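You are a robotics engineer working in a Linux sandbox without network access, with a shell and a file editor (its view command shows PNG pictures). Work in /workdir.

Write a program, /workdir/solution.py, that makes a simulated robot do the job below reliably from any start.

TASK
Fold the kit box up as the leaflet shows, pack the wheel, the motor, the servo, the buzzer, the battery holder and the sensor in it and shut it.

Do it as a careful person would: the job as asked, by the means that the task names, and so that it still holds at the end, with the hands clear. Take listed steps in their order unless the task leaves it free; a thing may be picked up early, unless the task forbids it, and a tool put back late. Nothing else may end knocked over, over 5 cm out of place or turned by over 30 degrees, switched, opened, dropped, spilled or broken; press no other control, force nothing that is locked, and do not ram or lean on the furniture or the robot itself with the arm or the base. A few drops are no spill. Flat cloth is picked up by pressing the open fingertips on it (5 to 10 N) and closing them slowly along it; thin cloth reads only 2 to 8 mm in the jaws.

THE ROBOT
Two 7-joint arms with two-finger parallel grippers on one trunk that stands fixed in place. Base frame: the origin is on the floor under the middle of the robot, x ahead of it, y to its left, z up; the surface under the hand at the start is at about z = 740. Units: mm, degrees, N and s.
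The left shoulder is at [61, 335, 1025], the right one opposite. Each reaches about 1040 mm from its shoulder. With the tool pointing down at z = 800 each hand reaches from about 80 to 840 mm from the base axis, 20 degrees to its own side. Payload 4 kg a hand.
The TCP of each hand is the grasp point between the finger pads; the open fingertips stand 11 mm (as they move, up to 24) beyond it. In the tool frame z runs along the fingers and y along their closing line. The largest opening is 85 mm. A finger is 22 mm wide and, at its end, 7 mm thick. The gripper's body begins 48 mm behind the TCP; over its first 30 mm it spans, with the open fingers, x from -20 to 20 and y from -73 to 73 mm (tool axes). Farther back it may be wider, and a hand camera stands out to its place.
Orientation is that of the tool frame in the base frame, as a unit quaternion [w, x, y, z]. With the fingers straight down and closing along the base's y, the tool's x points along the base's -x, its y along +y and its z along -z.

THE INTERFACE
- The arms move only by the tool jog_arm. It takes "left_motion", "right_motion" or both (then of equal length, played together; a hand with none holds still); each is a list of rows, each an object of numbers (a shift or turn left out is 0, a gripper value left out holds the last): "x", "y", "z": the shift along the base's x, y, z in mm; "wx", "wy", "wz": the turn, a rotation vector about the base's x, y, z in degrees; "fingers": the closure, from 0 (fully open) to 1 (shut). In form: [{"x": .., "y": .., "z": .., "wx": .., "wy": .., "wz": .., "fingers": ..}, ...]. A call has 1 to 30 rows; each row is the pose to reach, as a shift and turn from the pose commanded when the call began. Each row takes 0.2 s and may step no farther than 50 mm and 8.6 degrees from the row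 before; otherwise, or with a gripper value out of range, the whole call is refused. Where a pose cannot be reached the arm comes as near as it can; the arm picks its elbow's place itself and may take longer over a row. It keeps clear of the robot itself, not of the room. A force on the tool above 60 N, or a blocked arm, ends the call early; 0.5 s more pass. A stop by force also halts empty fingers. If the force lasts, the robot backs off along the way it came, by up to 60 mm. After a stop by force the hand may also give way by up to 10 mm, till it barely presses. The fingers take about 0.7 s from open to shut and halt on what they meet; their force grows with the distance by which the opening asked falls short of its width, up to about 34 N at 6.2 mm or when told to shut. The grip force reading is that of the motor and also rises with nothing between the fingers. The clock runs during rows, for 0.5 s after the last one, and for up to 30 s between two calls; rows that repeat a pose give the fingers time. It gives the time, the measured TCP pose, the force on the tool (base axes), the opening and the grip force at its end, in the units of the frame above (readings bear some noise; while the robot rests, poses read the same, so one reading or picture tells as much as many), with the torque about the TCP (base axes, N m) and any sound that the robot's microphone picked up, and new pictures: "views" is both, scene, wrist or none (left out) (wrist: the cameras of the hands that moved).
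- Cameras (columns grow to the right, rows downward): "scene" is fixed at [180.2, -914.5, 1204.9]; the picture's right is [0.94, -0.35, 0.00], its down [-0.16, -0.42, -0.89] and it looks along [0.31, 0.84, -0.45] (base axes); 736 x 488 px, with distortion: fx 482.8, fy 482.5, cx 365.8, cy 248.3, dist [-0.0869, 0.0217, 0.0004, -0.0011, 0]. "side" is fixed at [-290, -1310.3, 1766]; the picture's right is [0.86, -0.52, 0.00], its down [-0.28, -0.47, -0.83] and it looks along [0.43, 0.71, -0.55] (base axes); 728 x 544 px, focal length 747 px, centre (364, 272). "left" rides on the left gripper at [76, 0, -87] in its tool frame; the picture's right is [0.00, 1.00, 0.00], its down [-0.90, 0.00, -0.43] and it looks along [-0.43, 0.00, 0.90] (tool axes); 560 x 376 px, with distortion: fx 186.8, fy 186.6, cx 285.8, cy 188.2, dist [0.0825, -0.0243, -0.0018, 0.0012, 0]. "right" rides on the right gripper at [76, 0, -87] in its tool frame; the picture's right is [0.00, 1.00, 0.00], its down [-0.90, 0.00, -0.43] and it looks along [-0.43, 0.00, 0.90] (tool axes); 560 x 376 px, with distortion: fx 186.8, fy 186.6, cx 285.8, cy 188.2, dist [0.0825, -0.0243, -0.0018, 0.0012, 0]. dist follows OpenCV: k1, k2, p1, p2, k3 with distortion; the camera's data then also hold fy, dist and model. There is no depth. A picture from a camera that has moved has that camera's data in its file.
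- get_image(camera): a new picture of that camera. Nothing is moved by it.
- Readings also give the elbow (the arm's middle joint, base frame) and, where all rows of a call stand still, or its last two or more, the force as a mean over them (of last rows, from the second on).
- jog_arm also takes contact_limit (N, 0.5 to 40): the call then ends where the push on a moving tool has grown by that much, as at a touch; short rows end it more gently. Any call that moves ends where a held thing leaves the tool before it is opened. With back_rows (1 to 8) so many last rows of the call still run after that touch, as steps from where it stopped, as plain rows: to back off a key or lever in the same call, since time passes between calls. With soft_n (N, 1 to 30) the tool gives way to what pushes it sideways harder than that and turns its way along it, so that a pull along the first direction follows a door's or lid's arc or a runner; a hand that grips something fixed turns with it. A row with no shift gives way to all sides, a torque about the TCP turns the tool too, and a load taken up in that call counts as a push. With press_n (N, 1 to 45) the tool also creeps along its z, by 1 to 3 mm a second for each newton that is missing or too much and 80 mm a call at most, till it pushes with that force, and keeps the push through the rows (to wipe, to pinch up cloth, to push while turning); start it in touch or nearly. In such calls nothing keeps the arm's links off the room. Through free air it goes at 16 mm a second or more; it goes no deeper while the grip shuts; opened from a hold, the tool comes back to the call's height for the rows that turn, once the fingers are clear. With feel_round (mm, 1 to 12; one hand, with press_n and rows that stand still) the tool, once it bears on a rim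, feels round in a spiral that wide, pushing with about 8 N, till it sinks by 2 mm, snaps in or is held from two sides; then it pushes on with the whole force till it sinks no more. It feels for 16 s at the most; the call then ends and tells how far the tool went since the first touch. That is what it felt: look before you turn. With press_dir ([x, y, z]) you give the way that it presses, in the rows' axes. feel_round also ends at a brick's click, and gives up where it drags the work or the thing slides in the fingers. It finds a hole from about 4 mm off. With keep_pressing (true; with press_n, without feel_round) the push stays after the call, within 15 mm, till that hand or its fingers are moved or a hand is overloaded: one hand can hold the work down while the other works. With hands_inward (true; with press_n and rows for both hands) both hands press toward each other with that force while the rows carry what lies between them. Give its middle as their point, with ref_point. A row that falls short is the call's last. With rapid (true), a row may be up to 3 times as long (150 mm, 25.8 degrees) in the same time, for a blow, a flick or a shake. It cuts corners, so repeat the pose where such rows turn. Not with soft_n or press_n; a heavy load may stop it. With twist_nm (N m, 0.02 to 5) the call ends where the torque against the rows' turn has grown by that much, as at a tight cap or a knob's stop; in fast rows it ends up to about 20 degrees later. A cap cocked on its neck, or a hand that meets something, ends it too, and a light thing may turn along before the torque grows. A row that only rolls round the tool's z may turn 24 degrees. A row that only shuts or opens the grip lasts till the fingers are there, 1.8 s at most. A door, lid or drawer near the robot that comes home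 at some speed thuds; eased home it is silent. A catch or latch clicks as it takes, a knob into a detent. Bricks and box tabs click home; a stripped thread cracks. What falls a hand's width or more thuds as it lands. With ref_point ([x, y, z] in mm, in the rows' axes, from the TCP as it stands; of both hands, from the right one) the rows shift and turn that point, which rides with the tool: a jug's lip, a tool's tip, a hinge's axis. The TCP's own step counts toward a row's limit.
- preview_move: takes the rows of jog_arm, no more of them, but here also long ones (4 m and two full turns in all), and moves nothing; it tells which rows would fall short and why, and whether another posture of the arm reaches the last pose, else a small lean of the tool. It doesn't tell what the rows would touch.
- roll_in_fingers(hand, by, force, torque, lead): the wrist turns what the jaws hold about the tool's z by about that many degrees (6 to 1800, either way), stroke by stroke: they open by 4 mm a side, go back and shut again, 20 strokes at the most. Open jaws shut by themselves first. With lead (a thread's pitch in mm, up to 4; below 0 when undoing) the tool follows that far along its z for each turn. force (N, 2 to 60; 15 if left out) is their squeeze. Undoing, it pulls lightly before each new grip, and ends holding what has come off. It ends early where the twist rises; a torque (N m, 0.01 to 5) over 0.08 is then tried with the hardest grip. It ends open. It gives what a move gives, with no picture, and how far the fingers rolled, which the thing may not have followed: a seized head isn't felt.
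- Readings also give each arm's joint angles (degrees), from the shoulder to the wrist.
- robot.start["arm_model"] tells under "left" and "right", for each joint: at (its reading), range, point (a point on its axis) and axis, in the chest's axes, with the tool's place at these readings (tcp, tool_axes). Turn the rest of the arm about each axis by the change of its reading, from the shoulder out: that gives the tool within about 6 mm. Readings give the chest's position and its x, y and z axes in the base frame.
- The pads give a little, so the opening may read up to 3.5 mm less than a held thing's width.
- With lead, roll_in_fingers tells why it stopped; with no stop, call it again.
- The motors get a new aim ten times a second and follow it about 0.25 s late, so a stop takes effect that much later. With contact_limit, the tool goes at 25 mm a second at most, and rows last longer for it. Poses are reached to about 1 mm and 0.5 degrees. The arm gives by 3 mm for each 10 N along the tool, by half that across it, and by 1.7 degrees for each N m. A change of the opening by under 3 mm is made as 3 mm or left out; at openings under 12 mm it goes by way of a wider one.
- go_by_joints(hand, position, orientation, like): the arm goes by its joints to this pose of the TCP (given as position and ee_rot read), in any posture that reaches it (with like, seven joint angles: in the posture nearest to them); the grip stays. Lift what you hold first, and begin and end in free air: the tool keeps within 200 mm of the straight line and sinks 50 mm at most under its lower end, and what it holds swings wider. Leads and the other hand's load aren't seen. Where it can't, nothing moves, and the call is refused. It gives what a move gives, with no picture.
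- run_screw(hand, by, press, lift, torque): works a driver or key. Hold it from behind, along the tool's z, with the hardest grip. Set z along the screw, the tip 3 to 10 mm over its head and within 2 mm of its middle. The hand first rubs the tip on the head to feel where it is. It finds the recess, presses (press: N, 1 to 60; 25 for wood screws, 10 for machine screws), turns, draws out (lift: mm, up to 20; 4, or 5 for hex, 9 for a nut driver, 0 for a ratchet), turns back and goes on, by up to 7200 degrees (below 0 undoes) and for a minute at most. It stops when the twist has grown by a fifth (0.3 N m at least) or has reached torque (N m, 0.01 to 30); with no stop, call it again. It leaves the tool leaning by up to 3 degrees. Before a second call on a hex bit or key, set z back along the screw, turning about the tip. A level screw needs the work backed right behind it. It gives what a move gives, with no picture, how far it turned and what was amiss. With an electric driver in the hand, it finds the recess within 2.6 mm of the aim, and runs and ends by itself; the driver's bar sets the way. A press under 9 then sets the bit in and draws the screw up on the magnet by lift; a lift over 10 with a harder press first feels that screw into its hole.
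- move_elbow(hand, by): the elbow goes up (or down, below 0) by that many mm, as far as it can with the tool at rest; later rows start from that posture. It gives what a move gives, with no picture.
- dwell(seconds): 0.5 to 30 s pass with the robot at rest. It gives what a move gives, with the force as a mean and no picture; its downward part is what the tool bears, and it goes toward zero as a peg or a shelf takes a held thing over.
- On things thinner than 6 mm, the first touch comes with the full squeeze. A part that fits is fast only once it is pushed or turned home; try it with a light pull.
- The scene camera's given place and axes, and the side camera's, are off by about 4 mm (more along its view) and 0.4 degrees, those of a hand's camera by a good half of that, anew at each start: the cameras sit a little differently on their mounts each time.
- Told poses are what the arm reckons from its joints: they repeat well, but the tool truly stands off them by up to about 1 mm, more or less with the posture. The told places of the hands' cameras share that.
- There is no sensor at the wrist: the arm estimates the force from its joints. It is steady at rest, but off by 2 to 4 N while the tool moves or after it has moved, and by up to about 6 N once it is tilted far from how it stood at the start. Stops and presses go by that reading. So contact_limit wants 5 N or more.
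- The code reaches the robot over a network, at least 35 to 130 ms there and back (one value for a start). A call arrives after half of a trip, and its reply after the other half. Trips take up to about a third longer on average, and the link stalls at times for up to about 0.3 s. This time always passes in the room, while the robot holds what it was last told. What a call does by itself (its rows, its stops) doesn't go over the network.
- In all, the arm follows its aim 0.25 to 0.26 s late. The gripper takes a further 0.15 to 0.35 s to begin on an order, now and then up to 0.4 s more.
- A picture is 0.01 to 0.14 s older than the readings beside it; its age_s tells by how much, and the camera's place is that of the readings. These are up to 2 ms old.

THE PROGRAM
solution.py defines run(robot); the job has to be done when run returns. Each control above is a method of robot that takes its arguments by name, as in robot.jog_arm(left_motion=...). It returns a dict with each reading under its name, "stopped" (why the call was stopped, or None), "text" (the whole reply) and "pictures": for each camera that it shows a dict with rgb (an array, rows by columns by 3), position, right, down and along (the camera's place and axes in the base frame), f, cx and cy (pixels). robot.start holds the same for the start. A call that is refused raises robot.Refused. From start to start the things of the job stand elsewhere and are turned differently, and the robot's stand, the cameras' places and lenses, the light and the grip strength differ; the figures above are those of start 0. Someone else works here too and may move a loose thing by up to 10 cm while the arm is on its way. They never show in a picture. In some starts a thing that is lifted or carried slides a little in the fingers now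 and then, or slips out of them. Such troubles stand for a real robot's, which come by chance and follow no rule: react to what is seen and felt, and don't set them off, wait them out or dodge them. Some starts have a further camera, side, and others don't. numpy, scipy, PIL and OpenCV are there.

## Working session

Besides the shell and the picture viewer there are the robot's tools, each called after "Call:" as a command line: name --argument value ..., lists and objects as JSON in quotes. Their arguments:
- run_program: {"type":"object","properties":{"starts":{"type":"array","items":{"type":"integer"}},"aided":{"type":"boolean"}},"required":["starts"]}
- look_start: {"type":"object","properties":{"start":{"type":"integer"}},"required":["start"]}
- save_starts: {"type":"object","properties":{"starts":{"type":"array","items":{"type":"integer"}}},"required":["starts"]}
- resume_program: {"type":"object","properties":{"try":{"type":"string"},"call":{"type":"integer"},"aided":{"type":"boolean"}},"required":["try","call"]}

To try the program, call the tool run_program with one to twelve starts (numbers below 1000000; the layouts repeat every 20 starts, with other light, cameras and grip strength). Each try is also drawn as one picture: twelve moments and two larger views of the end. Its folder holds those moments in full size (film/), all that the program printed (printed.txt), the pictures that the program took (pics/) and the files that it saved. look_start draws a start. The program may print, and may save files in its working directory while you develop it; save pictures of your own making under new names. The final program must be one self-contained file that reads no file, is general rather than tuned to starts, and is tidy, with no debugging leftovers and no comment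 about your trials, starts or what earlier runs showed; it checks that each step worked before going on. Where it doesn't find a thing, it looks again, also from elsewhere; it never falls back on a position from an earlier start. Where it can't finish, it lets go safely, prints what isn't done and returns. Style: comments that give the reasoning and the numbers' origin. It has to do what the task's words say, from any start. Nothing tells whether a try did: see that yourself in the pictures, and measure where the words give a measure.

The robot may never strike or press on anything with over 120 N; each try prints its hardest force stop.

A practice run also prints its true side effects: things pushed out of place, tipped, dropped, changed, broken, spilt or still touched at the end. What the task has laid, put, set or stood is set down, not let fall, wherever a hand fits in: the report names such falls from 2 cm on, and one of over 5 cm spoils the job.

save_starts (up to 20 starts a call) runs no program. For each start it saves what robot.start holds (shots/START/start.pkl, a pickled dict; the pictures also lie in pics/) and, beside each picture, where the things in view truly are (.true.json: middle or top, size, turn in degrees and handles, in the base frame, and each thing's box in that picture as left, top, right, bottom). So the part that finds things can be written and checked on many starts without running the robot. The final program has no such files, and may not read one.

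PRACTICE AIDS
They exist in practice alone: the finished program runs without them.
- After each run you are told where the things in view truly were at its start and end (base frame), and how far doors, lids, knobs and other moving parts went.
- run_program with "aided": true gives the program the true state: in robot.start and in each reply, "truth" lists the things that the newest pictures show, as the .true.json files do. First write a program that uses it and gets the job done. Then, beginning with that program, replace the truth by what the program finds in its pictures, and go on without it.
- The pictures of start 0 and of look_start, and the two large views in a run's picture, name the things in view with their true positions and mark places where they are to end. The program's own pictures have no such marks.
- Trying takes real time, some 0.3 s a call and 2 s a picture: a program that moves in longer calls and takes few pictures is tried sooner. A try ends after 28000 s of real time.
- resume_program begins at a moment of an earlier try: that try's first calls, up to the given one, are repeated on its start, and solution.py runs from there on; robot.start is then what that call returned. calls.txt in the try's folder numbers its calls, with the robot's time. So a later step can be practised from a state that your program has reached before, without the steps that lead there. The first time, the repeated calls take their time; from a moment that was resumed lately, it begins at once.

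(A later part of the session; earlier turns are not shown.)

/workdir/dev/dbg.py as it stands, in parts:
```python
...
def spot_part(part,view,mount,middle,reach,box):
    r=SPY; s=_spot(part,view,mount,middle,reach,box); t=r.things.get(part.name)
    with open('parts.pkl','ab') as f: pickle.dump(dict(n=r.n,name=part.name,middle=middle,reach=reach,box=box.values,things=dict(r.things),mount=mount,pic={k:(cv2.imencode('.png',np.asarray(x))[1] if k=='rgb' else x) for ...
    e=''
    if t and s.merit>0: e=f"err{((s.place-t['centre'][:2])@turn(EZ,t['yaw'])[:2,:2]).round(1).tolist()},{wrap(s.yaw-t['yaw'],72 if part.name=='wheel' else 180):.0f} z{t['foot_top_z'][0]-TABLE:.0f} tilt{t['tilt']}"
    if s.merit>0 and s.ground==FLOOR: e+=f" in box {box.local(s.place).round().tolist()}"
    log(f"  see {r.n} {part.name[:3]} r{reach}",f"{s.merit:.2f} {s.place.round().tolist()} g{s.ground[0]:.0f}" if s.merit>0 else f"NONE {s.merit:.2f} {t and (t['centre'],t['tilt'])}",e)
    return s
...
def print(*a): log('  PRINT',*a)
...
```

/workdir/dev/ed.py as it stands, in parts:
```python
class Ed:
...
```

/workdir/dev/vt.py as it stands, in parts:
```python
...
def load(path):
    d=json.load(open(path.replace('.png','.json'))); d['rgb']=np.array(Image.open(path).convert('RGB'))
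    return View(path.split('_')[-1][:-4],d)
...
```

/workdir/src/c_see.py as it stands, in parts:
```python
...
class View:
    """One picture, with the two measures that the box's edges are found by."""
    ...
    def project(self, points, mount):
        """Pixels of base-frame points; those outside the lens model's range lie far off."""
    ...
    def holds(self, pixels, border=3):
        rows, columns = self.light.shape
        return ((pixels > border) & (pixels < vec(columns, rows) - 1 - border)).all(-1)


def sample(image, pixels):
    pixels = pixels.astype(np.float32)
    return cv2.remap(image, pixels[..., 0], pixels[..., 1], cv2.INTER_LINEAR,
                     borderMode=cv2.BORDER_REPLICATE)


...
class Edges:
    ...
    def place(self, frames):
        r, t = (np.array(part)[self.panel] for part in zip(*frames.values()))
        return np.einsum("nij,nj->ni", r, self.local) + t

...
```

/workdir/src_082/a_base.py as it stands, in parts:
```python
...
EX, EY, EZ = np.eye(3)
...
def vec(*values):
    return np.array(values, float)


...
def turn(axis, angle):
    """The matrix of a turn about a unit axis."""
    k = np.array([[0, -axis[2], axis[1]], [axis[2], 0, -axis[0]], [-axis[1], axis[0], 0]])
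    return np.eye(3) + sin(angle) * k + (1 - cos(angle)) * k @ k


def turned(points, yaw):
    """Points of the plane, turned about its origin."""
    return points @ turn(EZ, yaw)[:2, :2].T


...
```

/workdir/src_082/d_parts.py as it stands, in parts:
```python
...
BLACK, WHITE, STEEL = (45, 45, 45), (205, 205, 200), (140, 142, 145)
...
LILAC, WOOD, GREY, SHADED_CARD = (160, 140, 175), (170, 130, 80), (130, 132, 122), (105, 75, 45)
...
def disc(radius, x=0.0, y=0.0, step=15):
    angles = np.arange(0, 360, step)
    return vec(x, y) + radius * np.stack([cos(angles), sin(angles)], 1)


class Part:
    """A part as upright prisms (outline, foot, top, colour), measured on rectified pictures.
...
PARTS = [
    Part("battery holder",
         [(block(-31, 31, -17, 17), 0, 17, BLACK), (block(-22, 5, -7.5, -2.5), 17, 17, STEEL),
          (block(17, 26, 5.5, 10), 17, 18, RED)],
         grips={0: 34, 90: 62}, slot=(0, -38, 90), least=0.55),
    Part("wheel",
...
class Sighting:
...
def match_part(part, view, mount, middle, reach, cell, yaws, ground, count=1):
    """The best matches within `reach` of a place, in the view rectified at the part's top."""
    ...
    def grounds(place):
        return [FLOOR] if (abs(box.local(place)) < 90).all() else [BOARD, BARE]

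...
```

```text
truly, at the start (base frame, mm): kit box middle [454.0, -112.0, 741.0], turned -158.0 degrees; wheel middle [541.0, 137.0, 758.0], turned 157.0 degrees; kit box inside top [454.0, -113.0, 743.0], turned -158.0 degrees; motor middle [575.0, 222.0, 760.0], turned -111.0 degrees; servo middle [503.0, 254.0, 759.0], turned -116.0 degrees; buzzer middle [464.0, 171.0, 758.0], turned -118.0 degrees; battery holder middle [614.0, 310.0, 758.0], turned -115.0 degrees; sensor middle [540.0, 342.0, 758.0], turned -110.0 degrees; kit box front wall middle [410.0, -2.0, 741.0], turned to -0.0 degrees (shut 90.0, open 0.0); kit box wall top middle [398.0, 26.0, 741.0], turned to -0.0 degrees (shut 90.0, open 0.0); kit box left front ear middle [524.0, 43.0, 741.0], turned to -0.0 degrees (shut 90.0, open 0.0); kit box left side middle [568.0, -66.0, 741.0], turned to 0.0 degrees (shut 90.0, open 0.0); goods board middle [542.0, 246.0, 744.0], turned 157.0 degrees; kit box inner wall middle [387.0, 53.0, 741.0], turned to -0.0 degrees (shut 90.0, open 0.0); kit box right front ear middle [296.0, -48.0, 741.0], turned to -0.0 degrees (shut 90.0, open 0.0); kit box right side middle [339.0, -158.0, 741.0], turned to 0.0 degrees (shut 90.0, open 0.0)
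truly, at the end (base frame, mm): kit box middle [459.0, -196.0, 741.0], turned -180.0 degrees; wheel middle [405.0, -221.0, 752.0], turned 37.0 degrees; kit box inside top [459.0, -197.0, 743.0], turned -180.0 degrees; motor middle [462.0, -160.0, 754.0], turned -90.0 degrees; servo middle [511.0, -221.0, 753.0], turned -180.0 degrees; buzzer middle [417.0, -150.0, 752.0], turned -90.0 degrees; battery holder middle [460.0, -236.0, 752.0], turned -90.0 degrees; kit box right lid wing middle [368.0, -200.0, 773.0], turned to 93.4 degrees (shut 90.0, open 0.0); kit box right side middle [362.0, -196.0, 768.0], turned to 89.4 degrees (shut 90.0, open 0.0); kit box lid middle [459.0, -203.0, 794.0], turned to 92.9 degrees (shut 90.0, open 0.0); kit box right back ear middle [392.0, -284.0, 768.0], turned to 89.5 degrees (shut 90.0, open 0.0); kit box right front ear middle [392.0, -107.0, 768.0], turned to 89.6 degrees (shut 90.0, open 0.0); kit box wall top middle [459.0, -107.0, 794.0], turned to 91.7 degrees (shut 90.0, open 0.0); kit box back wall middle [459.0, -288.0, 768.0], turned to 87.7 degrees (shut 90.0, open 0.0); kit box lid flap middle [459.0, -116.0, 771.0], turned to 86.9 degrees (shut 90.0, open 0.0); kit box inner wall middle [459.0, -111.0, 768.0], turned to 87.5 degrees (shut 90.0, open 0.0)
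truly, parts that move: kit box front wall turns from 90 (shut) to 0 (open) degrees: -0 at the start, -0 to 90.6 on the way, 89.5 at the end; kit box wall top turns from 90 (shut) to 0 (open) degrees: -0 at the start, -0 to 98.3 on the way, 91.7 at the end; kit box left front ear turns from 90 (shut) to 0 (open) degrees: -0 at the start, -54 to 156.2 on the way, 89.6 at the end; kit box left side turns from 90 (shut) to 0 (open) degrees: 0 at the start, 0 to 153.6 on the way, 89.5 at the end; kit box inner wall turns from 90 (shut) to 0 (open) degrees: -0 at the start, -0.5 to 108.6 on the way, 87.5 at the end; kit box right front ear turns from 90 (shut) to 0 (open) degrees: -0 at the start, -31.9 to 156.6 on the way, 89.6 at the end; kit box right side turns from 90 (shut) to 0 (open) degrees: 0 at the start, 0 to 147.8 on the way, 89.4 at the end; kit box back wall turns from 90 (shut) to 0 (open) degrees: -0 at the start, -0 to 90.5 on the way, 87.7 at the end
The box is folded, packed and shut.

start 12707: the program ran to its end; ended at 1133 s after 486 calls; force stops 0; side effects: none; picture: runs/107_start12707/film.png
truly, at the start (base frame, mm): kit box middle [488.0, -133.0, 741.0], turned -162.0 degrees; wheel middle [500.0, 175.0, 758.0], turned 168.0 degrees; kit box inside top [489.0, -134.0, 743.0], turned -162.0 degrees; motor middle [517.0, 265.0, 760.0], turned -100.0 degrees; servo middle [440.0, 282.0, 759.0], turned -105.0 degrees; buzzer middle [417.0, 193.0, 758.0], turned -107.0 degrees; battery holder middle [537.0, 360.0, 758.0], turned -104.0 degrees; sensor middle [459.0, 376.0, 758.0], turned -99.0 degrees; kit box left side middle [605.0, -94.0, 741.0], turned to 0.0 degrees (shut 90.0, open 0.0); kit box left front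 ear middle [568.0, 18.0, 741.0], turned to -0.0 degrees (shut 90.0, open 0.0); kit box front wall middle [451.0, -20.0, 741.0], turned to -0.0 degrees (shut 90.0, open 0.0); kit box wall top middle [442.0, 8.0, 741.0], turned to -0.0 degrees (shut 90.0, open 0.0); kit box inner wall middle [432.0, 36.0, 741.0], turned to -0.0 degrees (shut 90.0, open 0.0); kit box left back ear middle [642.0, -205.0, 741.0], turned to 0.0 degrees (shut 90.0, open 0.0); kit box back wall middle [526.0, -245.0, 741.0], turned to -0.0 degrees (shut 90.0, open 0.0); box leaflet middle [806.0, -89.0, 873.0], turned -84.0 degrees
truly, at the end (base frame, mm): kit box middle [461.0, -197.0, 741.0], turned -180.0 degrees; wheel middle [408.0, -221.0, 752.0], turned 180.0 degrees; kit box inside top [461.0, -199.0, 743.0], turned -180.0 degrees; motor middle [465.0, -162.0, 754.0], turned -89.0 degrees; servo middle [514.0, -222.0, 753.0], turned 180.0 degrees; buzzer middle [418.0, -151.0, 752.0], turned -90.0 degrees; battery holder middle [460.0, -237.0, 752.0], turned -89.0 degrees; sensor middle [507.0, -153.0, 752.0], turned -90.0 degrees; kit box right lid wing middle [370.0, -202.0, 772.0], turned to 90.9 degrees (shut 90.0, open 0.0); kit box right side middle [364.0, -198.0, 768.0], turned to 89.4 degrees (shut 90.0, open 0.0); kit box lid middle [461.0, -205.0, 793.0], turned to 93.2 degrees (shut 90.0, open 0.0); kit box right back ear middle [394.0, -286.0, 768.0], turned to 89.5 degrees (shut 90.0, open 0.0); kit box right front ear middle [393.0, -110.0, 768.0], turned to 89.6 degrees (shut 90.0, open 0.0); kit box wall top middle [460.0, -109.0, 794.0], turned to 91.4 degrees (shut 90.0, open 0.0); kit box back wall middle [462.0, -290.0, 768.0], turned to 87.7 degrees (shut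 90.0, open 0.0); kit box lid flap middle [460.0, -117.0, 770.0], turned to 86.6 degrees (shut 90.0, open 0.0)
truly, parts that move: kit box left side turns from 90 (shut) to 0 (open) degrees: 0 at the start, 0 to 151.9 on the way, 89.4 at the end; kit box left front ear turns from 90 (shut) to 0 (open) degrees: -0 at the start, -47.7 to 155.6 on the way, 89.6 at the end; kit box front wall turns from 90 (shut) to 0 (open) degrees: -0 at the start, -0 to 90.5 on the way, 89.5 at the end; kit box wall top turns from 90 (shut) to 0 (open) degrees: -0 at the start, -0 to 97 on the way, 91.4 at the end; kit box inner wall turns from 90 (shut) to 0 (open) degrees: -0 at the start, -0 to 108.9 on the way, 87.9 at the end; kit box left back ear turns from 90 (shut) to 0 (open) degrees: 0 at the start, -47.7 to 155 on the way, 89.5 at the end; kit box back wall turns from 90 (shut) to 0 (open) degrees: -0 at the start, -0 to 90.5 on the way, 87.7 at the end; kit box right back ear turns from 90 (shut) to 0 (open) degrees: 0 at the start, -38.5 to 157 on the way, 89.5 at the end
The box is folded, packed and shut.

start 12808: the program ran to its end; ended at 1250 s after 534 calls; force stops 0; side effects: none; picture: runs/107_start12808/film.png
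truly, at the start (base frame, mm): kit box middle [527.0, -113.0, 741.0], turned -175.0 degrees; wheel middle [414.0, 268.0, 758.0], turned 69.0 degrees; kit box inside top [527.0, -115.0, 743.0], turned -175.0 degrees; motor middle [500.0, 237.0, 760.0], turned 161.0 degrees; servo middle [528.0, 311.0, 759.0], turned 156.0 degrees; buzzer middle [443.0, 346.0, 758.0], turned 154.0 degrees; battery holder middle [590.0, 203.0, 758.0], turned 157.0 degrees; sensor middle [618.0, 278.0, 758.0], turned 162.0 degrees; kit box right front ear middle [395.0, -6.0, 741.0], turned to -0.0 degrees (shut 90.0, open 0.0); kit box right side middle [405.0, -123.0, 741.0], turned to 0.0 degrees (shut 90.0, open 0.0); goods board middle [522.0, 272.0, 744.0], turned 69.0 degrees; kit box front wall middle [518.0, 5.0, 741.0], turned to -0.0 degrees (shut 90.0, open 0.0); kit box wall top middle [515.0, 35.0, 741.0], turned to -0.0 degrees (shut 90.0, open 0.0); kit box inner wall middle [513.0, 64.0, 741.0], turned to -0.0 degrees (shut 90.0, open 0.0); kit box right back ear middle [414.0, -240.0, 741.0], turned to 0.0 degrees (shut 90.0, open 0.0); kit box back wall middle [537.0, -231.0, 741.0], turned to -0.0 degrees (shut 90.0, open 0.0)
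truly, at the end (base frame, mm): kit box middle [460.0, -199.0, 741.0], turned -180.0 degrees; wheel middle [406.0, -224.0, 752.0], turned -35.0 degrees; kit box inside top [460.0, -200.0, 743.0], turned -180.0 degrees; motor middle [464.0, -163.0, 754.0], turned 91.0 degrees; servo middle [513.0, -225.0, 753.0], turned -179.0 degrees; buzzer middle [418.0, -152.0, 752.0], turned 93.0 degrees; battery holder middle [460.0, -237.0, 752.0], turned 90.0 degrees; sensor middle [507.0, -155.0, 752.0], turned 90.0 degrees; kit box right lid wing middle [368.0, -203.0, 773.0], turned to 90.5 degrees (shut 90.0, open 0.0); kit box right side middle [363.0, -200.0, 768.0], turned to 89.7 degrees (shut 90.0, open 0.0); kit box lid middle [460.0, -206.0, 793.0], turned to 93.0 degrees (shut 90.0, open 0.0); kit box right back ear middle [393.0, -288.0, 768.0], turned to 89.5 degrees (shut 90.0, open 0.0); kit box right front ear middle [392.0, -111.0, 768.0], turned to 89.6 degrees (shut 90.0, open 0.0); kit box wall top middle [459.0, -110.0, 794.0], turned to 93.9 degrees (shut 90.0, open 0.0); kit box back wall middle [460.0, -291.0, 768.0], turned to 87.7 degrees (shut 90.0, open 0.0); kit box lid flap middle [459.0, -119.0, 770.0], turned to 86.8 degrees (shut 90.0, open 0.0)
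truly, parts that move: kit box right front ear turns from 90 (shut) to 0 (open) degrees: -0 at the start, -36 to 155.6 on the way, 89.6 at the end; kit box right side turns from 90 (shut) to 0 (open) degrees: 0 at the start, 0 to 148.8 on the way, 89.7 at the end; kit box front wall turns from 90 (shut) to 0 (open) degrees: -0 at the start, -0 to 90.5 on the way, 89.5 at the end; kit box wall top turns from 90 (shut) to 0 (open) degrees: -0 at the start, -0.5 to 97.6 on the way, 93.9 at the end; kit box inner wall turns from 90 (shut) to 0 (open) degrees: -0 at the start, -1.3 to 108.8 on the way, 85.3 at the end; kit box right back ear turns from 90 (shut) to 0 (open) degrees: 0 at the start, -35.9 to 156.4 on the way, 89.5 at the end; kit box back wall turns from 90 (shut) to 0 (open) degrees: -0 at the start, -0 to 90.5 on the way, 87.7 at the end; kit box left back ear turns from 90 (shut) to 0 (open) degrees: 0 at the start, -41.8 to 155.9 on the way, 89.5 at the end
The battery holder has slipped out of the fingers.
The grip on the motor has failed.
The sensor has slipped out of the fingers.
The box is folded, packed and shut.

start 12909: the program ran to its end; ended at 1171 s after 522 calls; force stops 0; side effects: none; picture: runs/107_start12909/film.png
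truly, at the start (base frame, mm): kit box middle [462.0, -133.0, 741.0], turned 175.0 degrees; wheel middle [343.0, 240.0, 758.0], turned 80.0 degrees; kit box inside top [462.0, -135.0, 743.0], turned 175.0 degrees; motor middle [433.0, 225.0, 760.0], turned 172.0 degrees; servo middle [448.0, 303.0, 759.0], turned 167.0 degrees; buzzer middle [358.0, 322.0, 758.0], turned 165.0 degrees; battery holder middle [528.0, 208.0, 758.0], turned 168.0 degrees; sensor middle [543.0, 286.0, 758.0], turned 173.0 degrees; kit box right front ear middle [350.0, -5.0, 741.0], turned to -0.0 degrees (shut 90.0, open 0.0); kit box front wall middle [472.0, -15.0, 741.0], turned to -0.0 degrees (shut 90.0, open 0.0); kit box wall top middle [475.0, 15.0, 741.0], turned to -0.0 degrees (shut 90.0, open 0.0); kit box right side middle [339.0, -122.0, 741.0], turned to 0.0 degrees (shut 90.0, open 0.0); kit box inner wall middle [478.0, 44.0, 741.0], turned to -0.0 degrees (shut 90.0, open 0.0); goods board middle [449.0, 263.0, 744.0], turned 80.0 degrees; kit box left front ear middle [595.0, -27.0, 741.0], turned to -0.0 degrees (shut 90.0, open 0.0); kit box right back ear middle [329.0, -240.0, 741.0], turned to 0.0 degrees (shut 90.0, open 0.0)
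truly, at the end (base frame, mm): kit box middle [459.0, -196.0, 741.0], turned 180.0 degrees; wheel middle [404.0, -220.0, 752.0], turned 34.0 degrees; kit box inside top [459.0, -197.0, 743.0], turned 180.0 degrees; motor middle [464.0, -158.0, 754.0], turned 90.0 degrees; servo middle [512.0, -223.0, 753.0], turned 179.0 degrees; buzzer middle [418.0, -150.0, 752.0], turned 91.0 degrees; battery holder middle [459.0, -235.0, 752.0], turned 90.0 degrees; sensor middle [507.0, -153.0, 752.0], turned 90.0 degrees; kit box right lid wing middle [367.0, -199.0, 773.0], turned to 90.3 degrees (shut 90.0, open 0.0); kit box right side middle [363.0, -195.0, 768.0], turned to 89.7 degrees (shut 90.0, open 0.0); kit box lid middle [459.0, -203.0, 794.0], turned to 92.9 degrees (shut 90.0, open 0.0); kit box right back ear middle [391.0, -284.0, 768.0], turned to 89.5 degrees (shut 90.0, open 0.0); kit box right front ear middle [392.0, -107.0, 768.0], turned to 89.6 degrees (shut 90.0, open 0.0); kit box back wall middle [459.0, -288.0, 768.0], turned to 87.6 degrees (shut 90.0, open 0.0); kit box wall top middle [460.0, -107.0, 794.0], turned to 93.6 degrees (shut 90.0, open 0.0); kit box lid flap middle [460.0, -115.0, 771.0], turned to 86.8 degrees (shut 90.0, open 0.0)
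truly, parts that move: kit box right front ear turns from 90 (shut) to 0 (open) degrees: -0 at the start, -32.9 to 156.4 on the way, 89.6 at the end; kit box front wall turns from 90 (shut) to 0 (open) degrees: -0 at the start, -0 to 90.6 on the way, 89.5 at the end; kit box wall top turns from 90 (shut) to 0 (open) degrees: -0 at the start, -0.6 to 98.4 on the way, 93.6 at the end; kit box right side turns from 90 (shut) to 0 (open) degrees: 0 at the start, 0 to 148.1 on the way, 89.7 at the end; kit box inner wall turns from 90 (shut) to 0 (open) degrees: -0 at the start, -0.9 to 108.5 on the way, 85.6 at the end; kit box left front ear turns from 90 (shut) to 0 (open) degrees: -0 at the start, -50.4 to 157 on the way, 89.6 at the end; kit box right back ear turns from 90 (shut) to 0 (open) degrees: 0 at the start, -32.8 to 156.6 on the way, 89.5 at the end; kit box back wall turns from 90 (shut) to 0 (open) degrees: -0 at the start, -0 to 90.5 on the way, 87.6 at the end
The motor isn't where it was seen.
The motor has slipped out of the fingers.
The box is folded, packed and shut.

start 13010: the program ran to its end; ended at 1191 s after 497 calls; force stops 0; side effects: none; picture: runs/107_start13010/film.png
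truly, at the start (base frame, mm): kit box middle [521.0, -98.0, 741.0], turned 179.0 degrees; wheel middle [602.0, 301.0, 758.0], turned -77.0 degrees; kit box inside top [521.0, -100.0, 743.0], turned 179.0 degrees; motor middle [513.0, 278.0, 760.0], turned 15.0 degrees; servo middle [531.0, 201.0, 759.0], turned 10.0 degrees; buzzer middle [621.0, 219.0, 758.0], turned 8.0 degrees; battery holder middle [419.0, 256.0, 758.0], turned 11.0 degrees; sensor middle [438.0, 178.0, 758.0], turned 16.0 degrees; kit box back wall middle [518.0, -216.0, 741.0], turned to -0.0 degrees (shut 90.0, open 0.0); kit box left side middle [644.0, -101.0, 741.0], turned to 0.0 degrees (shut 90.0, open 0.0); kit box front wall middle [524.0, 20.0, 741.0], turned to -0.0 degrees (shut 90.0, open 0.0); kit box right side middle [398.0, -95.0, 741.0], turned to 0.0 degrees (shut 90.0, open 0.0); kit box left back ear middle [641.0, -219.0, 741.0], turned to 0.0 degrees (shut 90.0, open 0.0); kit box wall top middle [525.0, 50.0, 741.0], turned to -0.0 degrees (shut 90.0, open 0.0); kit box left front ear middle [647.0, 16.0, 741.0], turned to -0.0 degrees (shut 90.0, open 0.0); kit box right back ear middle [395.0, -213.0, 741.0], turned to 0.0 degrees (shut 90.0, open 0.0)
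truly, at the end (base frame, mm): kit box middle [458.0, -197.0, 741.0], turned 180.0 degrees; wheel middle [404.0, -221.0, 752.0], turned 178.0 degrees; kit box inside top [458.0, -198.0, 743.0], turned 180.0 degrees; motor middle [461.0, -163.0, 754.0], turned -90.0 degrees; servo middle [511.0, -219.0, 753.0], turned -91.0 degrees; buzzer middle [414.0, -152.0, 752.0], turned -87.0 degrees; battery holder middle [459.0, -238.0, 752.0], turned -90.0 degrees; sensor middle [505.0, -154.0, 752.0], turned -90.0 degrees; kit box right lid wing middle [365.0, -200.0, 773.0], turned to 88.0 degrees (shut 90.0, open 0.0); kit box right side middle [361.0, -196.0, 768.0], turned to 89.8 degrees (shut 90.0, open 0.0); kit box lid middle [458.0, -204.0, 794.0], turned to 92.9 degrees (shut 90.0, open 0.0); kit box right back ear middle [390.0, -285.0, 768.0], turned to 89.5 degrees (shut 90.0, open 0.0); kit box right front ear middle [391.0, -108.0, 768.0], turned to 89.6 degrees (shut 90.0, open 0.0); kit box wall top middle [458.0, -108.0, 794.0], turned to 94.3 degrees (shut 90.0, open 0.0); kit box back wall middle [458.0, -289.0, 768.0], turned to 87.6 degrees (shut 90.0, open 0.0); kit box lid flap middle [458.0, -117.0, 771.0], turned to 86.8 degrees (shut 90.0, open 0.0)
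truly, parts that move: kit box back wall turns from 90 (shut) to 0 (open) degrees: -0 at the start, -0 to 90.5 on the way, 87.6 at the end; kit box left side turns from 90 (shut) to 0 (open) degrees: 0 at the start, 0 to 154.9 on the way, 89.8 at the end; kit box front wall turns from 90 (shut) to 0 (open) degrees: -0 at the start, -0 to 90.5 on the way, 89.5 at the end; kit box right side turns from 90 (shut) to 0 (open) degrees: 0 at the start, 0 to 149.4 on the way, 89.8 at the end; kit box left back ear turns from 90 (shut) to 0 (open) degrees: 0 at the start, -58 to 156.1 on the way, 89.5 at the end; kit box wall top turns from 90 (shut) to 0 (open) degrees: -0 at the start, -0.2 to 98.2 on the way, 94.3 at the end; kit box left front ear turns from 90 (shut) to 0 (open) degrees: -0 at the start, -58.1 to 156.1 on the way, 89.6 at the end; kit box right back ear turns from 90 (shut) to 0 (open) degrees: 0 at the start, -38.6 to 156.2 on the way, 89.5 at the end
The grip on the servo has failed.
The servo isn't where it was seen.
The box is folded, packed and shut.

start 13117: the program ran to its end; ended at 1138 s after 503 calls; force stops 0; side effects: none; picture: runs/107_start13117/film.png
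truly, at the start (base frame, mm): kit box middle [458.0, -98.0, 741.0], turned -179.0 degrees; wheel middle [369.0, 191.0, 758.0], turned 88.0 degrees; kit box inside top [458.0, -100.0, 743.0], turned -179.0 degrees; motor middle [460.0, 190.0, 760.0], turned 180.0 degrees; servo middle [464.0, 269.0, 759.0], turned 175.0 degrees; buzzer middle [372.0, 275.0, 758.0], turned 173.0 degrees; battery holder middle [557.0, 186.0, 758.0], turned 176.0 degrees; sensor middle [560.0, 266.0, 758.0], turned -179.0 degrees; kit box right front ear middle [332.0, 16.0, 741.0], turned to -0.0 degrees (shut 90.0, open 0.0); kit box right side middle [335.0, -101.0, 741.0], turned to 0.0 degrees (shut 90.0, open 0.0); kit box front wall middle [455.0, 20.0, 741.0], turned to -0.0 degrees (shut 90.0, open 0.0); kit box wall top middle [454.0, 50.0, 741.0], turned to -0.0 degrees (shut 90.0, open 0.0); kit box inner wall middle [454.0, 79.0, 741.0], turned to -0.0 degrees (shut 90.0, open 0.0); goods board middle [470.0, 229.0, 744.0], turned 88.0 degrees; kit box right back ear middle [338.0, -219.0, 741.0], turned to 0.0 degrees (shut 90.0, open 0.0); kit box back wall middle [461.0, -217.0, 741.0], turned to -0.0 degrees (shut 90.0, open 0.0)
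truly, at the end (base frame, mm): kit box middle [460.0, -196.0, 741.0], turned -180.0 degrees; wheel middle [406.0, -221.0, 752.0], turned -1.0 degrees; kit box inside top [460.0, -198.0, 743.0], turned -180.0 degrees; motor middle [465.0, -159.0, 754.0], turned 90.0 degrees; servo middle [514.0, -222.0, 753.0], turned 180.0 degrees; buzzer middle [419.0, -151.0, 752.0], turned 91.0 degrees; battery holder middle [461.0, -238.0, 752.0], turned 91.0 degrees; sensor middle [507.0, -152.0, 752.0], turned 90.0 degrees; kit box right lid wing middle [369.0, -200.0, 773.0], turned to 91.2 degrees (shut 90.0, open 0.0); kit box right side middle [364.0, -196.0, 768.0], turned to 89.8 degrees (shut 90.0, open 0.0); kit box lid middle [460.0, -203.0, 794.0], turned to 92.7 degrees (shut 90.0, open 0.0); kit box right back ear middle [394.0, -285.0, 768.0], turned to 89.5 degrees (shut 90.0, open 0.0); kit box right front ear middle [393.0, -108.0, 768.0], turned to 89.6 degrees (shut 90.0, open 0.0); kit box wall top middle [460.0, -107.0, 794.0], turned to 94.2 degrees (shut 90.0, open 0.0); kit box back wall middle [461.0, -289.0, 768.0], turned to 87.6 degrees (shut 90.0, open 0.0); kit box lid flap middle [460.0, -116.0, 771.0], turned to 87.1 degrees (shut 90.0, open 0.0)
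truly, parts that move: kit box right front ear turns from 90 (shut) to 0 (open) degrees: -0 at the start, -33 to 155.6 on the way, 89.6 at the end; kit box right side turns from 90 (shut) to 0 (open) degrees: 0 at the start, 0 to 148.1 on the way, 89.8 at the end; kit box front wall turns from 90 (shut) to 0 (open) degrees: -0 at the start, -0 to 90.5 on the way, 89.5 at the end; kit box wall top turns from 90 (shut) to 0 (open) degrees: -0 at the start, -0 to 98.4 on the way, 94.2 at the end; kit box inner wall turns from 90 (shut) to 0 (open) degrees: -0 at the start, -0.6 to 109.3 on the way, 85 at the end; kit box right back ear turns from 90 (shut) to 0 (open) degrees: 0 at the start, -32.9 to 155.8 on the way, 89.5 at the end; kit box back wall turns from 90 (shut) to 0 (open) degrees: -0 at the start, -0 to 90.5 on the way, 87.6 at the end; kit box left back ear turns from 90 (shut) to 0 (open) degrees: 0 at the start, -56.7 to 156.7 on the way, 89.5 at the end
The box is folded, packed and shut.
```

```bash
cd /workdir && for s in 12303 12606; do ls runs/107_start$s/pics/*left.png | tail -4; done; python3 - <<'E'
import glob,cv2,numpy as np
ims=[]
for d in sorted(glob.glob('runs/107_*')):
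    L=sorted(glob.glob(d+'/pics/*_left.png'))
    # the stock-taking picture: the last left one before the lid work
    print(d,[l.split('/')[-1][:3] for l in L[-4:]])
E
```

```text
runs/107_start12303/pics/496_left.png
runs/107_start12303/pics/500_left.png
runs/107_start12303/pics/505_left.png
runs/107_start12303/pics/540_left.png
runs/107_start12606/pics/515_left.png
runs/107_start12606/pics/518_left.png
runs/107_start12606/pics/524_left.png
runs/107_start12606/pics/559_left.png
runs/107_start12000 ['541', '544', '549', '584']
runs/107_start12101 ['535', '538', '543', '578']
runs/107_start12202 ['501', '504', '510', '545']
runs/107_start12303 ['496', '500', '505', '540']
runs/107_start12404 ['496', '499', '505', '540']
runs/107_start12505 ['515', '518', '524', '559']
runs/107_start12606 ['515', '518', '524', '559']
runs/107_start12707 ['496', '499', '505', '540']
runs/107_start12808 ['547', '550', '555', '590']
runs/107_start12909 ['534', '537', '542', '577']
runs/107_start13010 ['508', '511', '516', '551']
runs/107_start13117 ['514', '517', '523', '558']
```

```bash
cd /workdir && python3 - <<'E'
import glob,cv2,numpy as np
ims=[]
for d in sorted(glob.glob('runs/107_*')):
    L=sorted(glob.glob(d+'/pics/*_left.png'))
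    im=cv2.imread(L[-2])[70:310,140:440]
    cv2.putText(im,d[-5:],(4,16),0,.55,(0,255,255),1); ims.append(im)
cv2.imwrite('/tmp/stock.png',np.vstack([np.hstack(ims[i:i+4]) for i in (0,4,8)]))
E
```

```text
(no output)
```

View /tmp/stock.png

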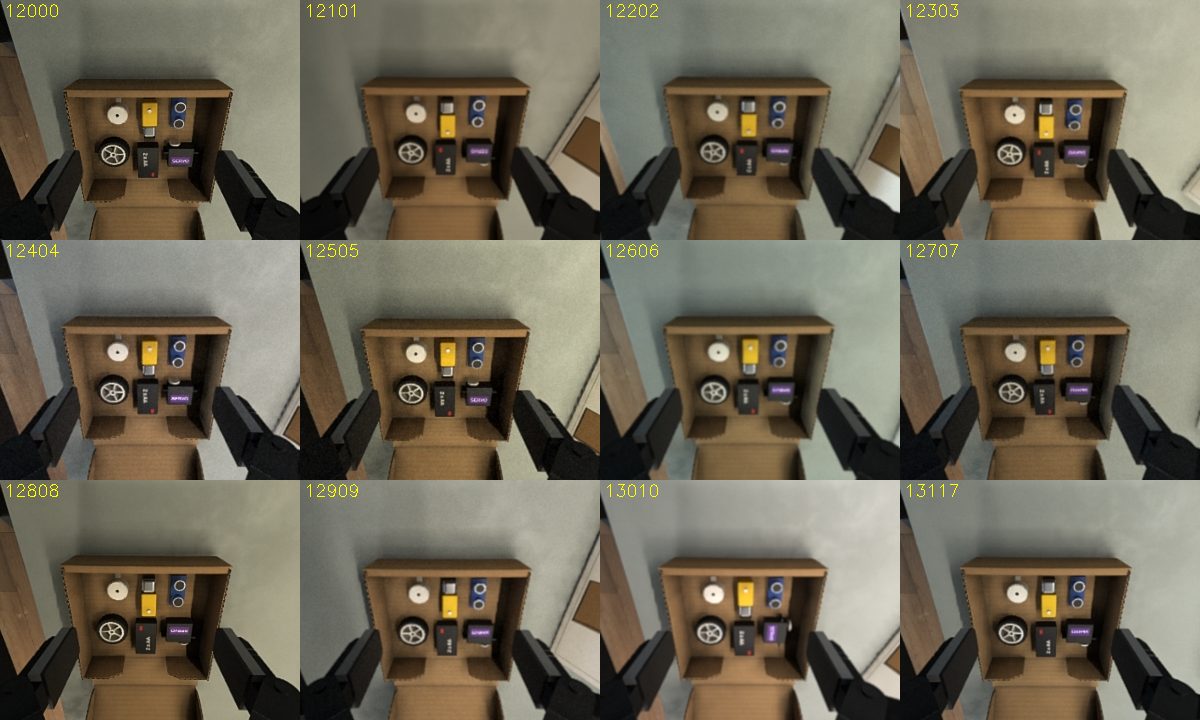

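```bash
cd /workdir && cat src/c_see.py | sed -n 1,70p; python3 - <<'E'
import glob,pickle,numpy as np
for d in sorted(glob.glob('runs/106_*')):
    f=open(d+'/parts.pkl','rb'); R=[]
    while True:
        try: R.append(pickle.load(f))
        except EOFError: break
    out=[]
    for r in R:
        t=r['things'].get(r['name'])
        if t and t['tilt']>8: out.append((r['n'],r['name'][:3],r['reach'],t['tilt'],[round(v) for v in t['centre']]))
    print(d,len(R),out[:3],len(out))
print(R[0]['things']['servo'])
E
```

```text
# ---------------------------------------------------------------------------- seeing the box

class View:
    """One picture, with the two measures that the box's edges are found by."""

    def __init__(self, camera, picture):
        self.camera, self.picture = camera, picture
        self.rgb = cv2.GaussianBlur(np.asarray(picture["rgb"], np.float32), (0, 0), 0.6)
        total = self.rgb.sum(2)
        # Brown card is much redder than the grey table, in shade as in light.
        self.brown = (self.rgb[..., 0] - self.rgb[..., 2]) / (total + 20)
        self.light = np.log(total + 20)

    def mounted(self, mount):
        """The camera's place and axes, corrected by a turn and a shift in its own axes."""
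        axes = np.array([self.picture[k] for k in ("right", "down", "along")], float).T
        return vec(*self.picture["position"]) + axes @ mount[3:], axes @ from_rotvec(mount[:3])

    def project(self, points, mount):
        """Pixels of base-frame points; those outside the lens model's range lie far off."""
        eye, axes = self.mounted(mount)
        pic, p = self.picture, (points - eye) @ axes
        depth = np.maximum(p[..., 2], 1)
        x, y = p[..., 0] / depth, p[..., 1] / depth
        r2 = x * x + y * y
        k1, k2, p1, p2, k3 = pic.get("dist", np.zeros(5))
        scale = 1 + k1 * r2 + k2 * r2 ** 2 + k3 * r2 ** 3
        u = pic["f"] * (x * scale + 2 * p1 * x * y + p2 * (r2 + 2 * x * x)) + pic["cx"]
        v = pic.get("fy", pic["f"]) * (y * scale + p1 * (r2 + 2 * y * y) + 2 * p2 * x * y)
        return np.where((r2 < 3.3)[..., None], np.stack([u, v + pic["cy"]], -1), -1e4)

    def holds(self, pixels, border=3):
        rows, columns = self.light.shape
        return ((pixels > border) & (pixels < vec(columns, rows) - 1 - border)).all(-1)


def sample(image, pixels):
    pixels = pixels.astype(np.float32)
    return cv2.remap(image, pixels[..., 0], pixels[..., 1], cv2.INTER_LINEAR,
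                     borderMode=cv2.BORDER_REPLICATE)


DARK = np.log(150)  # on the scale of View.light
OUTLINE, CREASE, OVERLAP = range(3)  # card against the room, a flat crease, card against card


class Edges:
    """Those edge samples of a box in a supposed state that one view ought to show."""

    def __init__(self, box, view, mount, panels=None):
        frames, (eye, _) = box.frames(), view.mounted(mount)
        names = list(PANELS)
        keep = np.isin(EDGE_PANEL, [names.index(name) for name in panels or names])
        self.view, self.panel, self.local = view, EDGE_PANEL[keep], EDGE_POINT[keep]
        r = np.array([r for r, _ in frames.values()])[self.panel]
        along, out = (np.einsum("nij,nj->ni", r, d[keep]) for d in (EDGE_ALONG, EDGE_OUT))
        ray = self.place(frames) - eye
        aside = unit(np.cross(along, ray))
        aside *= np.sign((aside * out).sum(1))[:, None]
        flat = np.array([abs(box.values.get(name, 0)) < 12 for name in names])[self.panel]
        crease = EDGE_IS_HINGE[keep] & flat & ((ray * r[:, :, 2]).sum(1) < 0)
        # Of a cut edge's two arrises, the one farther out in the picture bounds the card.
        face = np.where(crease, 1, np.sign((aside * r[:, :, 2]).sum(1)))
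        self.local = self.local + np.outer(face, HALF * EZ)
        points = self.place(frames)
        distance = np.linalg.norm(points - eye, axis=1)
        pixel = distance[:, None] / view.picture["f"]
        seen = first_hit(frames, eye, points - 0.5 * aside) > distance - 8
        behind = np.minimum(*(first_hit(frames, eye, points + k * pixel * aside) for k in (1, 5)))
        self.kind = np.where(crease, CREASE, np.where(np.isinf(behind), OUTLINE, OVERLAP))
runs/106_start400 55 [(440, 'whe', 100, 16, [595, 108, 755]), (443, 'whe', 280, 16, [595, 108, 755]), (446, 'whe', 280, 16, [595, 108, 755])] 4
runs/106_start402 41 [] 0
runs/106_start404 17 [(392, 'whe', 100, 158, [457, -180, 761]), (395, 'whe', 280, 158, [457, -180, 761]), (398, 'whe', 280, 158, [457, -180, 761])] 6
runs/106_start406 119 [(481, 'buz', 100, 90, [406, -126, 758]), (484, 'buz', 120, 90, [406, -126, 758]), (487, 'buz', 280, 90, [406, -126, 758])] 98
runs/106_start409 36 [(468, 'mot', 100, 77, [442, -185, 764]), (521, 'sen', 100, 180, [500, -166, 752]), (524, 'mot', 100, 77, [442, -185, 764])] 4
runs/106_start413 23 [(445, 'ser', 100, 180, [500, -163, 753]), (448, 'ser', 280, 180, [500, -163, 753]), (451, 'ser', 280, 180, [500, -163, 753])] 6
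runs/106_start415 76 [(373, 'bat', 100, 180, [429, -174, 752]), (376, 'bat', 120, 180, [429, -174, 752]), (391, 'bat', 100, 180, [455, -234, 752])] 55
runs/106_start418 19 [(420, 'ser', 100, 90, [403, 162, 761]), (423, 'ser', 280, 90, [403, 162, 761]), (426, 'ser', 280, 90, [403, 162, 761])] 6
{'name': 'servo', 'centre': [421.0, 254.0, 759.0], 'size': [54.0, 42.0, 20.0], 'yaw': -44.0, 'tilt': 0, 'foot_top_z': [749.0, 769.0]}
```

```bash
cd /workdir && cat src/a_base.py src/b_box.py src/c_see.py src/d_parts.py > /tmp/lib.py && cat > dev/tumble.py <<'E'
import glob,pickle,sys,numpy as np,cv2
exec(''.join(open(f'/workdir/src/{n}.py').read() for n in('a_base','b_box','c_see','d_parts')))
def records(pat):
    for d in sorted(glob.glob('/workdir/runs/'+pat)):
        try: f=open(d+'/parts.pkl','rb')
        except OSError: continue
        while True:
            try: r=pickle.load(f)
            except EOFError: break
            r['run']=d.split('/')[-1]; yield r
def view_of(r):
    p=dict(r['pic']); p['rgb']=cv2.imdecode(p['rgb'],1); return View('left',p)
def crop(r,c,half=55,cell=.5):
    v=view_of(r); s=np.arange(-half,half,cell); x,y=np.meshgrid(c[0]+s,c[1]-s)
    px=v.project(np.stack([x,y,np.full(x.shape,c[2]+5)],-1),r['mount'])
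    return sample(np.asarray(v.picture['rgb']),px)[...,::-1].copy(), v.holds(v.project(vec(*c),r['mount']),20)
E
python3 - <<'E'
exec(open('/workdir/dev/tumble.py').read())
seen={}; ims=[]
for r in records('*'):
    for n,t in r['things'].items():
        if n in [p.name for p in PARTS] and t['tilt']>8 and n==r['name']:
            im,ok=crop(r,t['centre'])
            key=(r['run'],n,t['tilt'],tuple(np.round(vec(*t['centre'])/10)),r['reach']==280)
            if ok and key not in seen:
                seen[key]=1; cv2.putText(im,f"{r['run'][-3:]} {r['n']} {n[:3]} {t['tilt']}",(2,14),0,.45,(0,255,255),1); ims.append(im)
print(len(ims))
while len(ims)%6: ims.append(ims[0]*0)
cv2.imwrite('/tmp/t.png',np.vstack([np.hstack(ims[i:i+6]) for i in range(0,len(ims),6)]))
E
```

```text
27
```

View /tmp/t.png

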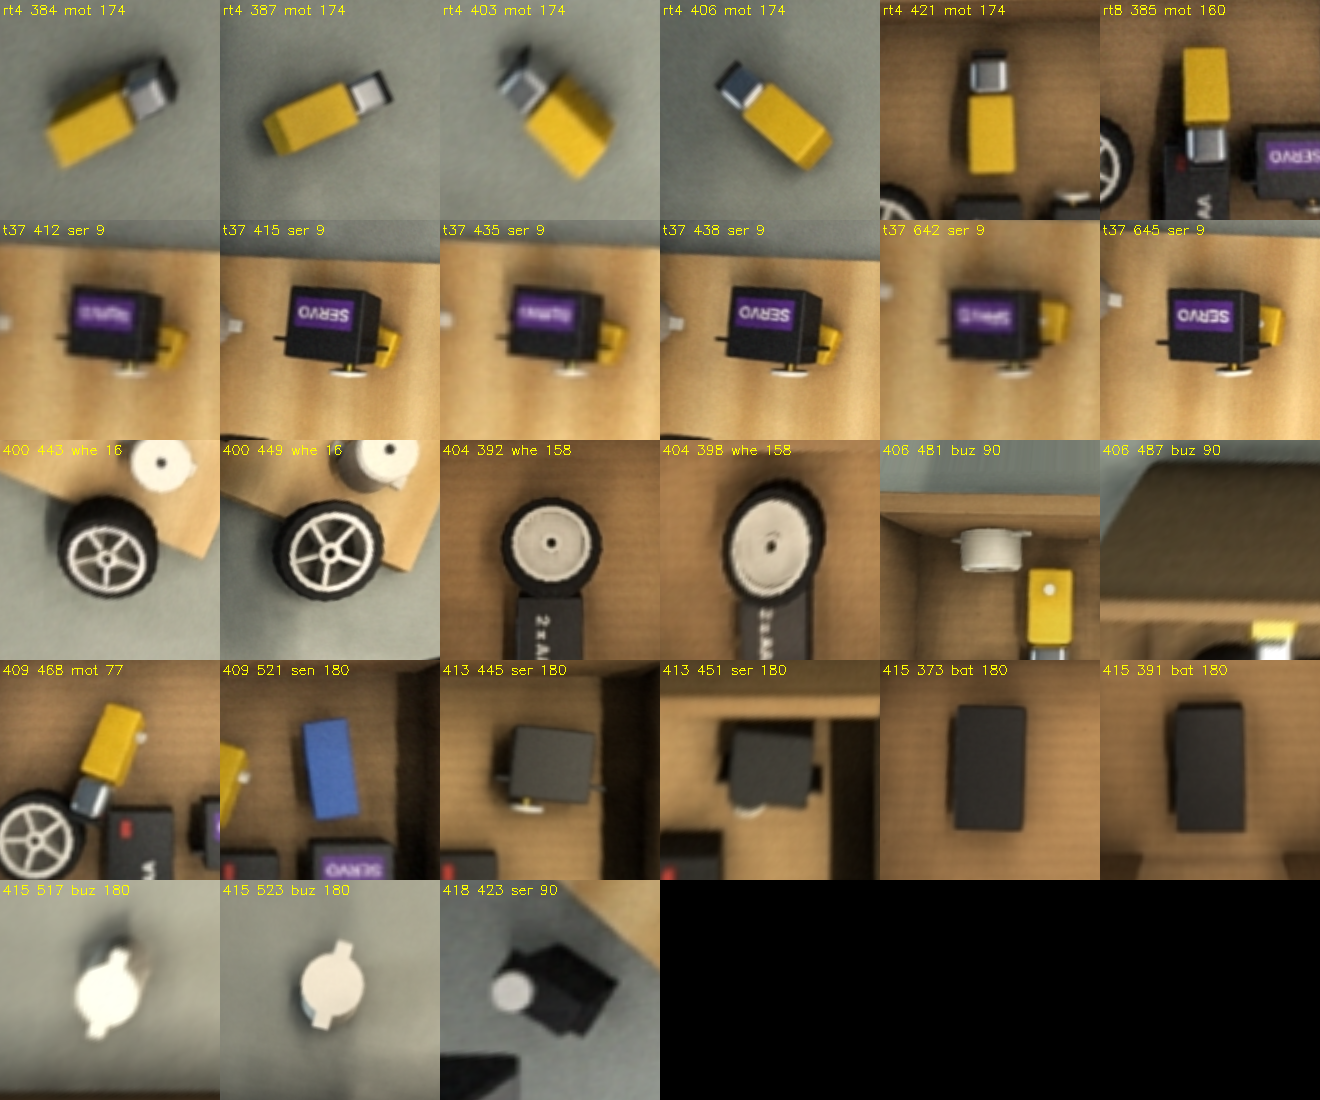

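```bash
cd /workdir && cp -r src dev/src_107 && cat dev/ed.py && python3 - <<'E'
import sys; sys.path.insert(0,'dev')
from ed import Ed
e=Ed('d_parts')
e.r('''    def drawn(self, yaw''','''    def rolled(self, angle):
        """The part as a fall may leave it: rolled about its x by a multiple of 90 degrees."""
        solids = [np.array([(*corner, z) for corner in outline for z in (foot, top)])
                  @ turn(EX, angle).T.round() for outline, foot, top, _ in self.prisms]
        low, high = np.vstack(solids).min(0), np.vstack(solids).max(0)
        solids = [np.float32(solid - vec(0, (low[1] + high[1]) / 2, low[2])) for solid in solids]
        prisms = [(cv2.convexHull(solid[:, :2].copy())[:, 0], solid[:, 2].min(), solid[:, 2].max(),
                   prism[3]) for solid, prism in zip(solids, self.prisms)]
        grips = {grip: np.ptp(turned(np.vstack(solids)[:, :2], -grip)[:, 1])
                 for grip in (self.grips if angle == 180 else (0, 90))}
        return Part(self.name, prisms, grips, self.slot, 0.7)

    def drawn(self, yaw''')
e.r('''        for outline, foot, top, colour in self.prisms:
            for z in np.linspace(foot, top, 1 + int((top - foot) / 2)):
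                corners = turned(outline, yaw)
                corners += (eye[:2] - corners) * (self.height - z) / (eye[2] - z)
                corners = np.round((corners / cell + half + 0.5) * fine - 0.5).astype(np.int32)
                cv2.fillPoly(image, [corners], [c * (1 if z == top else 0.65) for c in colour])
                cv2.fillPoly(covered, [corners], 1)
''','''        layers = [(z, turned(outline, yaw), [c * (1 if z == top else 0.65) for c in colour])
                  for outline, foot, top, colour in self.prisms
                  for z in np.linspace(top, foot, 1 + int((top - foot) / 2))]
        for z, corners, colour in sorted(layers, key=lambda layer: layer[0]):
            corners += (eye[:2] - corners) * (self.height - z) / (eye[2] - z)
            corners = np.round((corners / cell + half + 0.5) * fine - 0.5).astype(np.int32)
            cv2.fillPoly(image, [corners], colour)
            cv2.fillPoly(covered, [corners], 1)
''')
e.r('''[(disc(25), 0, 18, BLACK), (disc(19.5), 18, 18, WHITE), (disc(17), 18, 18, (70, 60, 50))]''','''[(disc(25), 0, 18, BLACK), (disc(19.5), 0, 18, WHITE), (disc(17), 18, 18, (70, 60, 50))]''')
e.r('''(disc(2), 18, 18, BLACK)],
         grips=dict.fromkeys((0, 90, 45''','''(disc(2), 0, 18, BLACK)],
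         grips=dict.fromkeys((0, 90, 45''')
e.r('''        self.merit, self.place, self.yaw, self.ground = score - part.least, place, yaw, ground
        self.outline = place + turned(part.outline, yaw)
''','''        self.merit, self.place, self.yaw, self.ground = score - part.least, place, yaw, ground
        self.shape, self.outline = part, place + turned(part.outline, yaw)
''')
e.r('''def match_part(part, view, mount, middle, reach, cell, yaws, ground, count=1):''','''def match_part(part, view, mount, middle, reach, cell, yaws, ground, taken=(), count=1):''')
e.r('''    best, found = np.where''','''    for place in taken:
        within &= np.hypot(x - place[0], y - place[1]) > 22  # the least that two parts lie apart
    best, found = np.where''')
e.r('''def spot_part(part, view, mount, middle, reach, box):''','''def spot_part(part, view, mount, middle, reach, box, taken=()):''')
e.r('''        found = [seen for ground in grounds(place)
                 for seen in match_part(part, view, mount, place, reach, cell, yaws, ground, count)]
''','''        found = [seen for ground in grounds(place) for seen in
                 match_part(part, view, mount, place, reach, cell, yaws, ground, taken, count)]
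''')
e.r('''                      seen.ground)[0]''','''                      seen.ground, taken)[0]''')
e.w()
E
python3 - <<'E'
exec(open('/workdir/dev/tumble.py').read())
rows=[]
for a in (0,90,180,270):
    row=[]
    for p in PARTS:
        q=p.rolled(a) if a else p
        im,w=q.drawn(0,WOOD,.7,vec(0,-40,230)); M=np.float32([[0.33, 1.8, -1.8], [0.33, 0, 3.6], [0.33, -1.8, -1.8]])
        row.append(np.clip(np.exp(im@np.linalg.inv(M))-30,0,255).astype(np.uint8)[...,::-1]); print(p.name,a,q.height,{k:round(float(v)) for k,v in q.grips.items()})
    rows.append(np.hstack(row))
cv2.imwrite('/tmp/t.png',np.vstack(rows))
E
```

```text
class Ed:
    def __init__(s,p): s.p='/workdir/src/'+p+'.py'; s.s=open(s.p).read()
    def r(s,a,b):
        assert s.s.count(a)>=1,a
        s.s=s.s.replace(a,b); return s
    def between(s,a,b,new):
        i=s.s.index(a); j=s.s.index(b,i+1) if b else len(s.s); s.s=s.s[:i]+new+s.s[j:]; return s
    def w(s): open(s.p,'w').write(s.s)
battery holder 0 18 {0: 34, 90: 62}
wheel 0 18 {0: 50, 90: 50, 45: 50, 135: 50}
servo 0 20 {0: 42, 90: 54}
motor 0 23 {0: 22, 90: 60}
buzzer 0 18 {0: 30, 45: 30, 135: 30, 90: 30}
sensor 0 18 {0: 22, 90: 48}
battery holder 90 34.0 {0: 18, 90: 62}
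wheel 90 50.0 {0: 18, 90: 50}
servo 90 42.0 {0: 20, 90: 54}
motor 90 22.0 {0: 23, 90: 59}
buzzer 90 30.0 {0: 18, 90: 44}
sensor 90 22.0 {0: 18, 90: 48}
battery holder 180 18.0 {0: 34, 90: 62}
wheel 180 18.0 {0: 50, 90: 50, 45: 50, 135: 50}
servo 180 20.0 {0: 42, 90: 54}
motor 180 23.0 {0: 22, 90: 59}
buzzer 180 18.0 {0: 30, 45: 36, 135: 36, 90: 44}
sensor 180 18.0 {0: 22, 90: 48}
battery holder 270 34.0 {0: 18, 90: 62}
wheel 270 50.0 {0: 18, 90: 50}
servo 270 42.0 {0: 20, 90: 54}
motor 270 22.0 {0: 23, 90: 59}
buzzer 270 30.0 {0: 18, 90: 44}
sensor 270 22.0 {0: 18, 90: 48}
```

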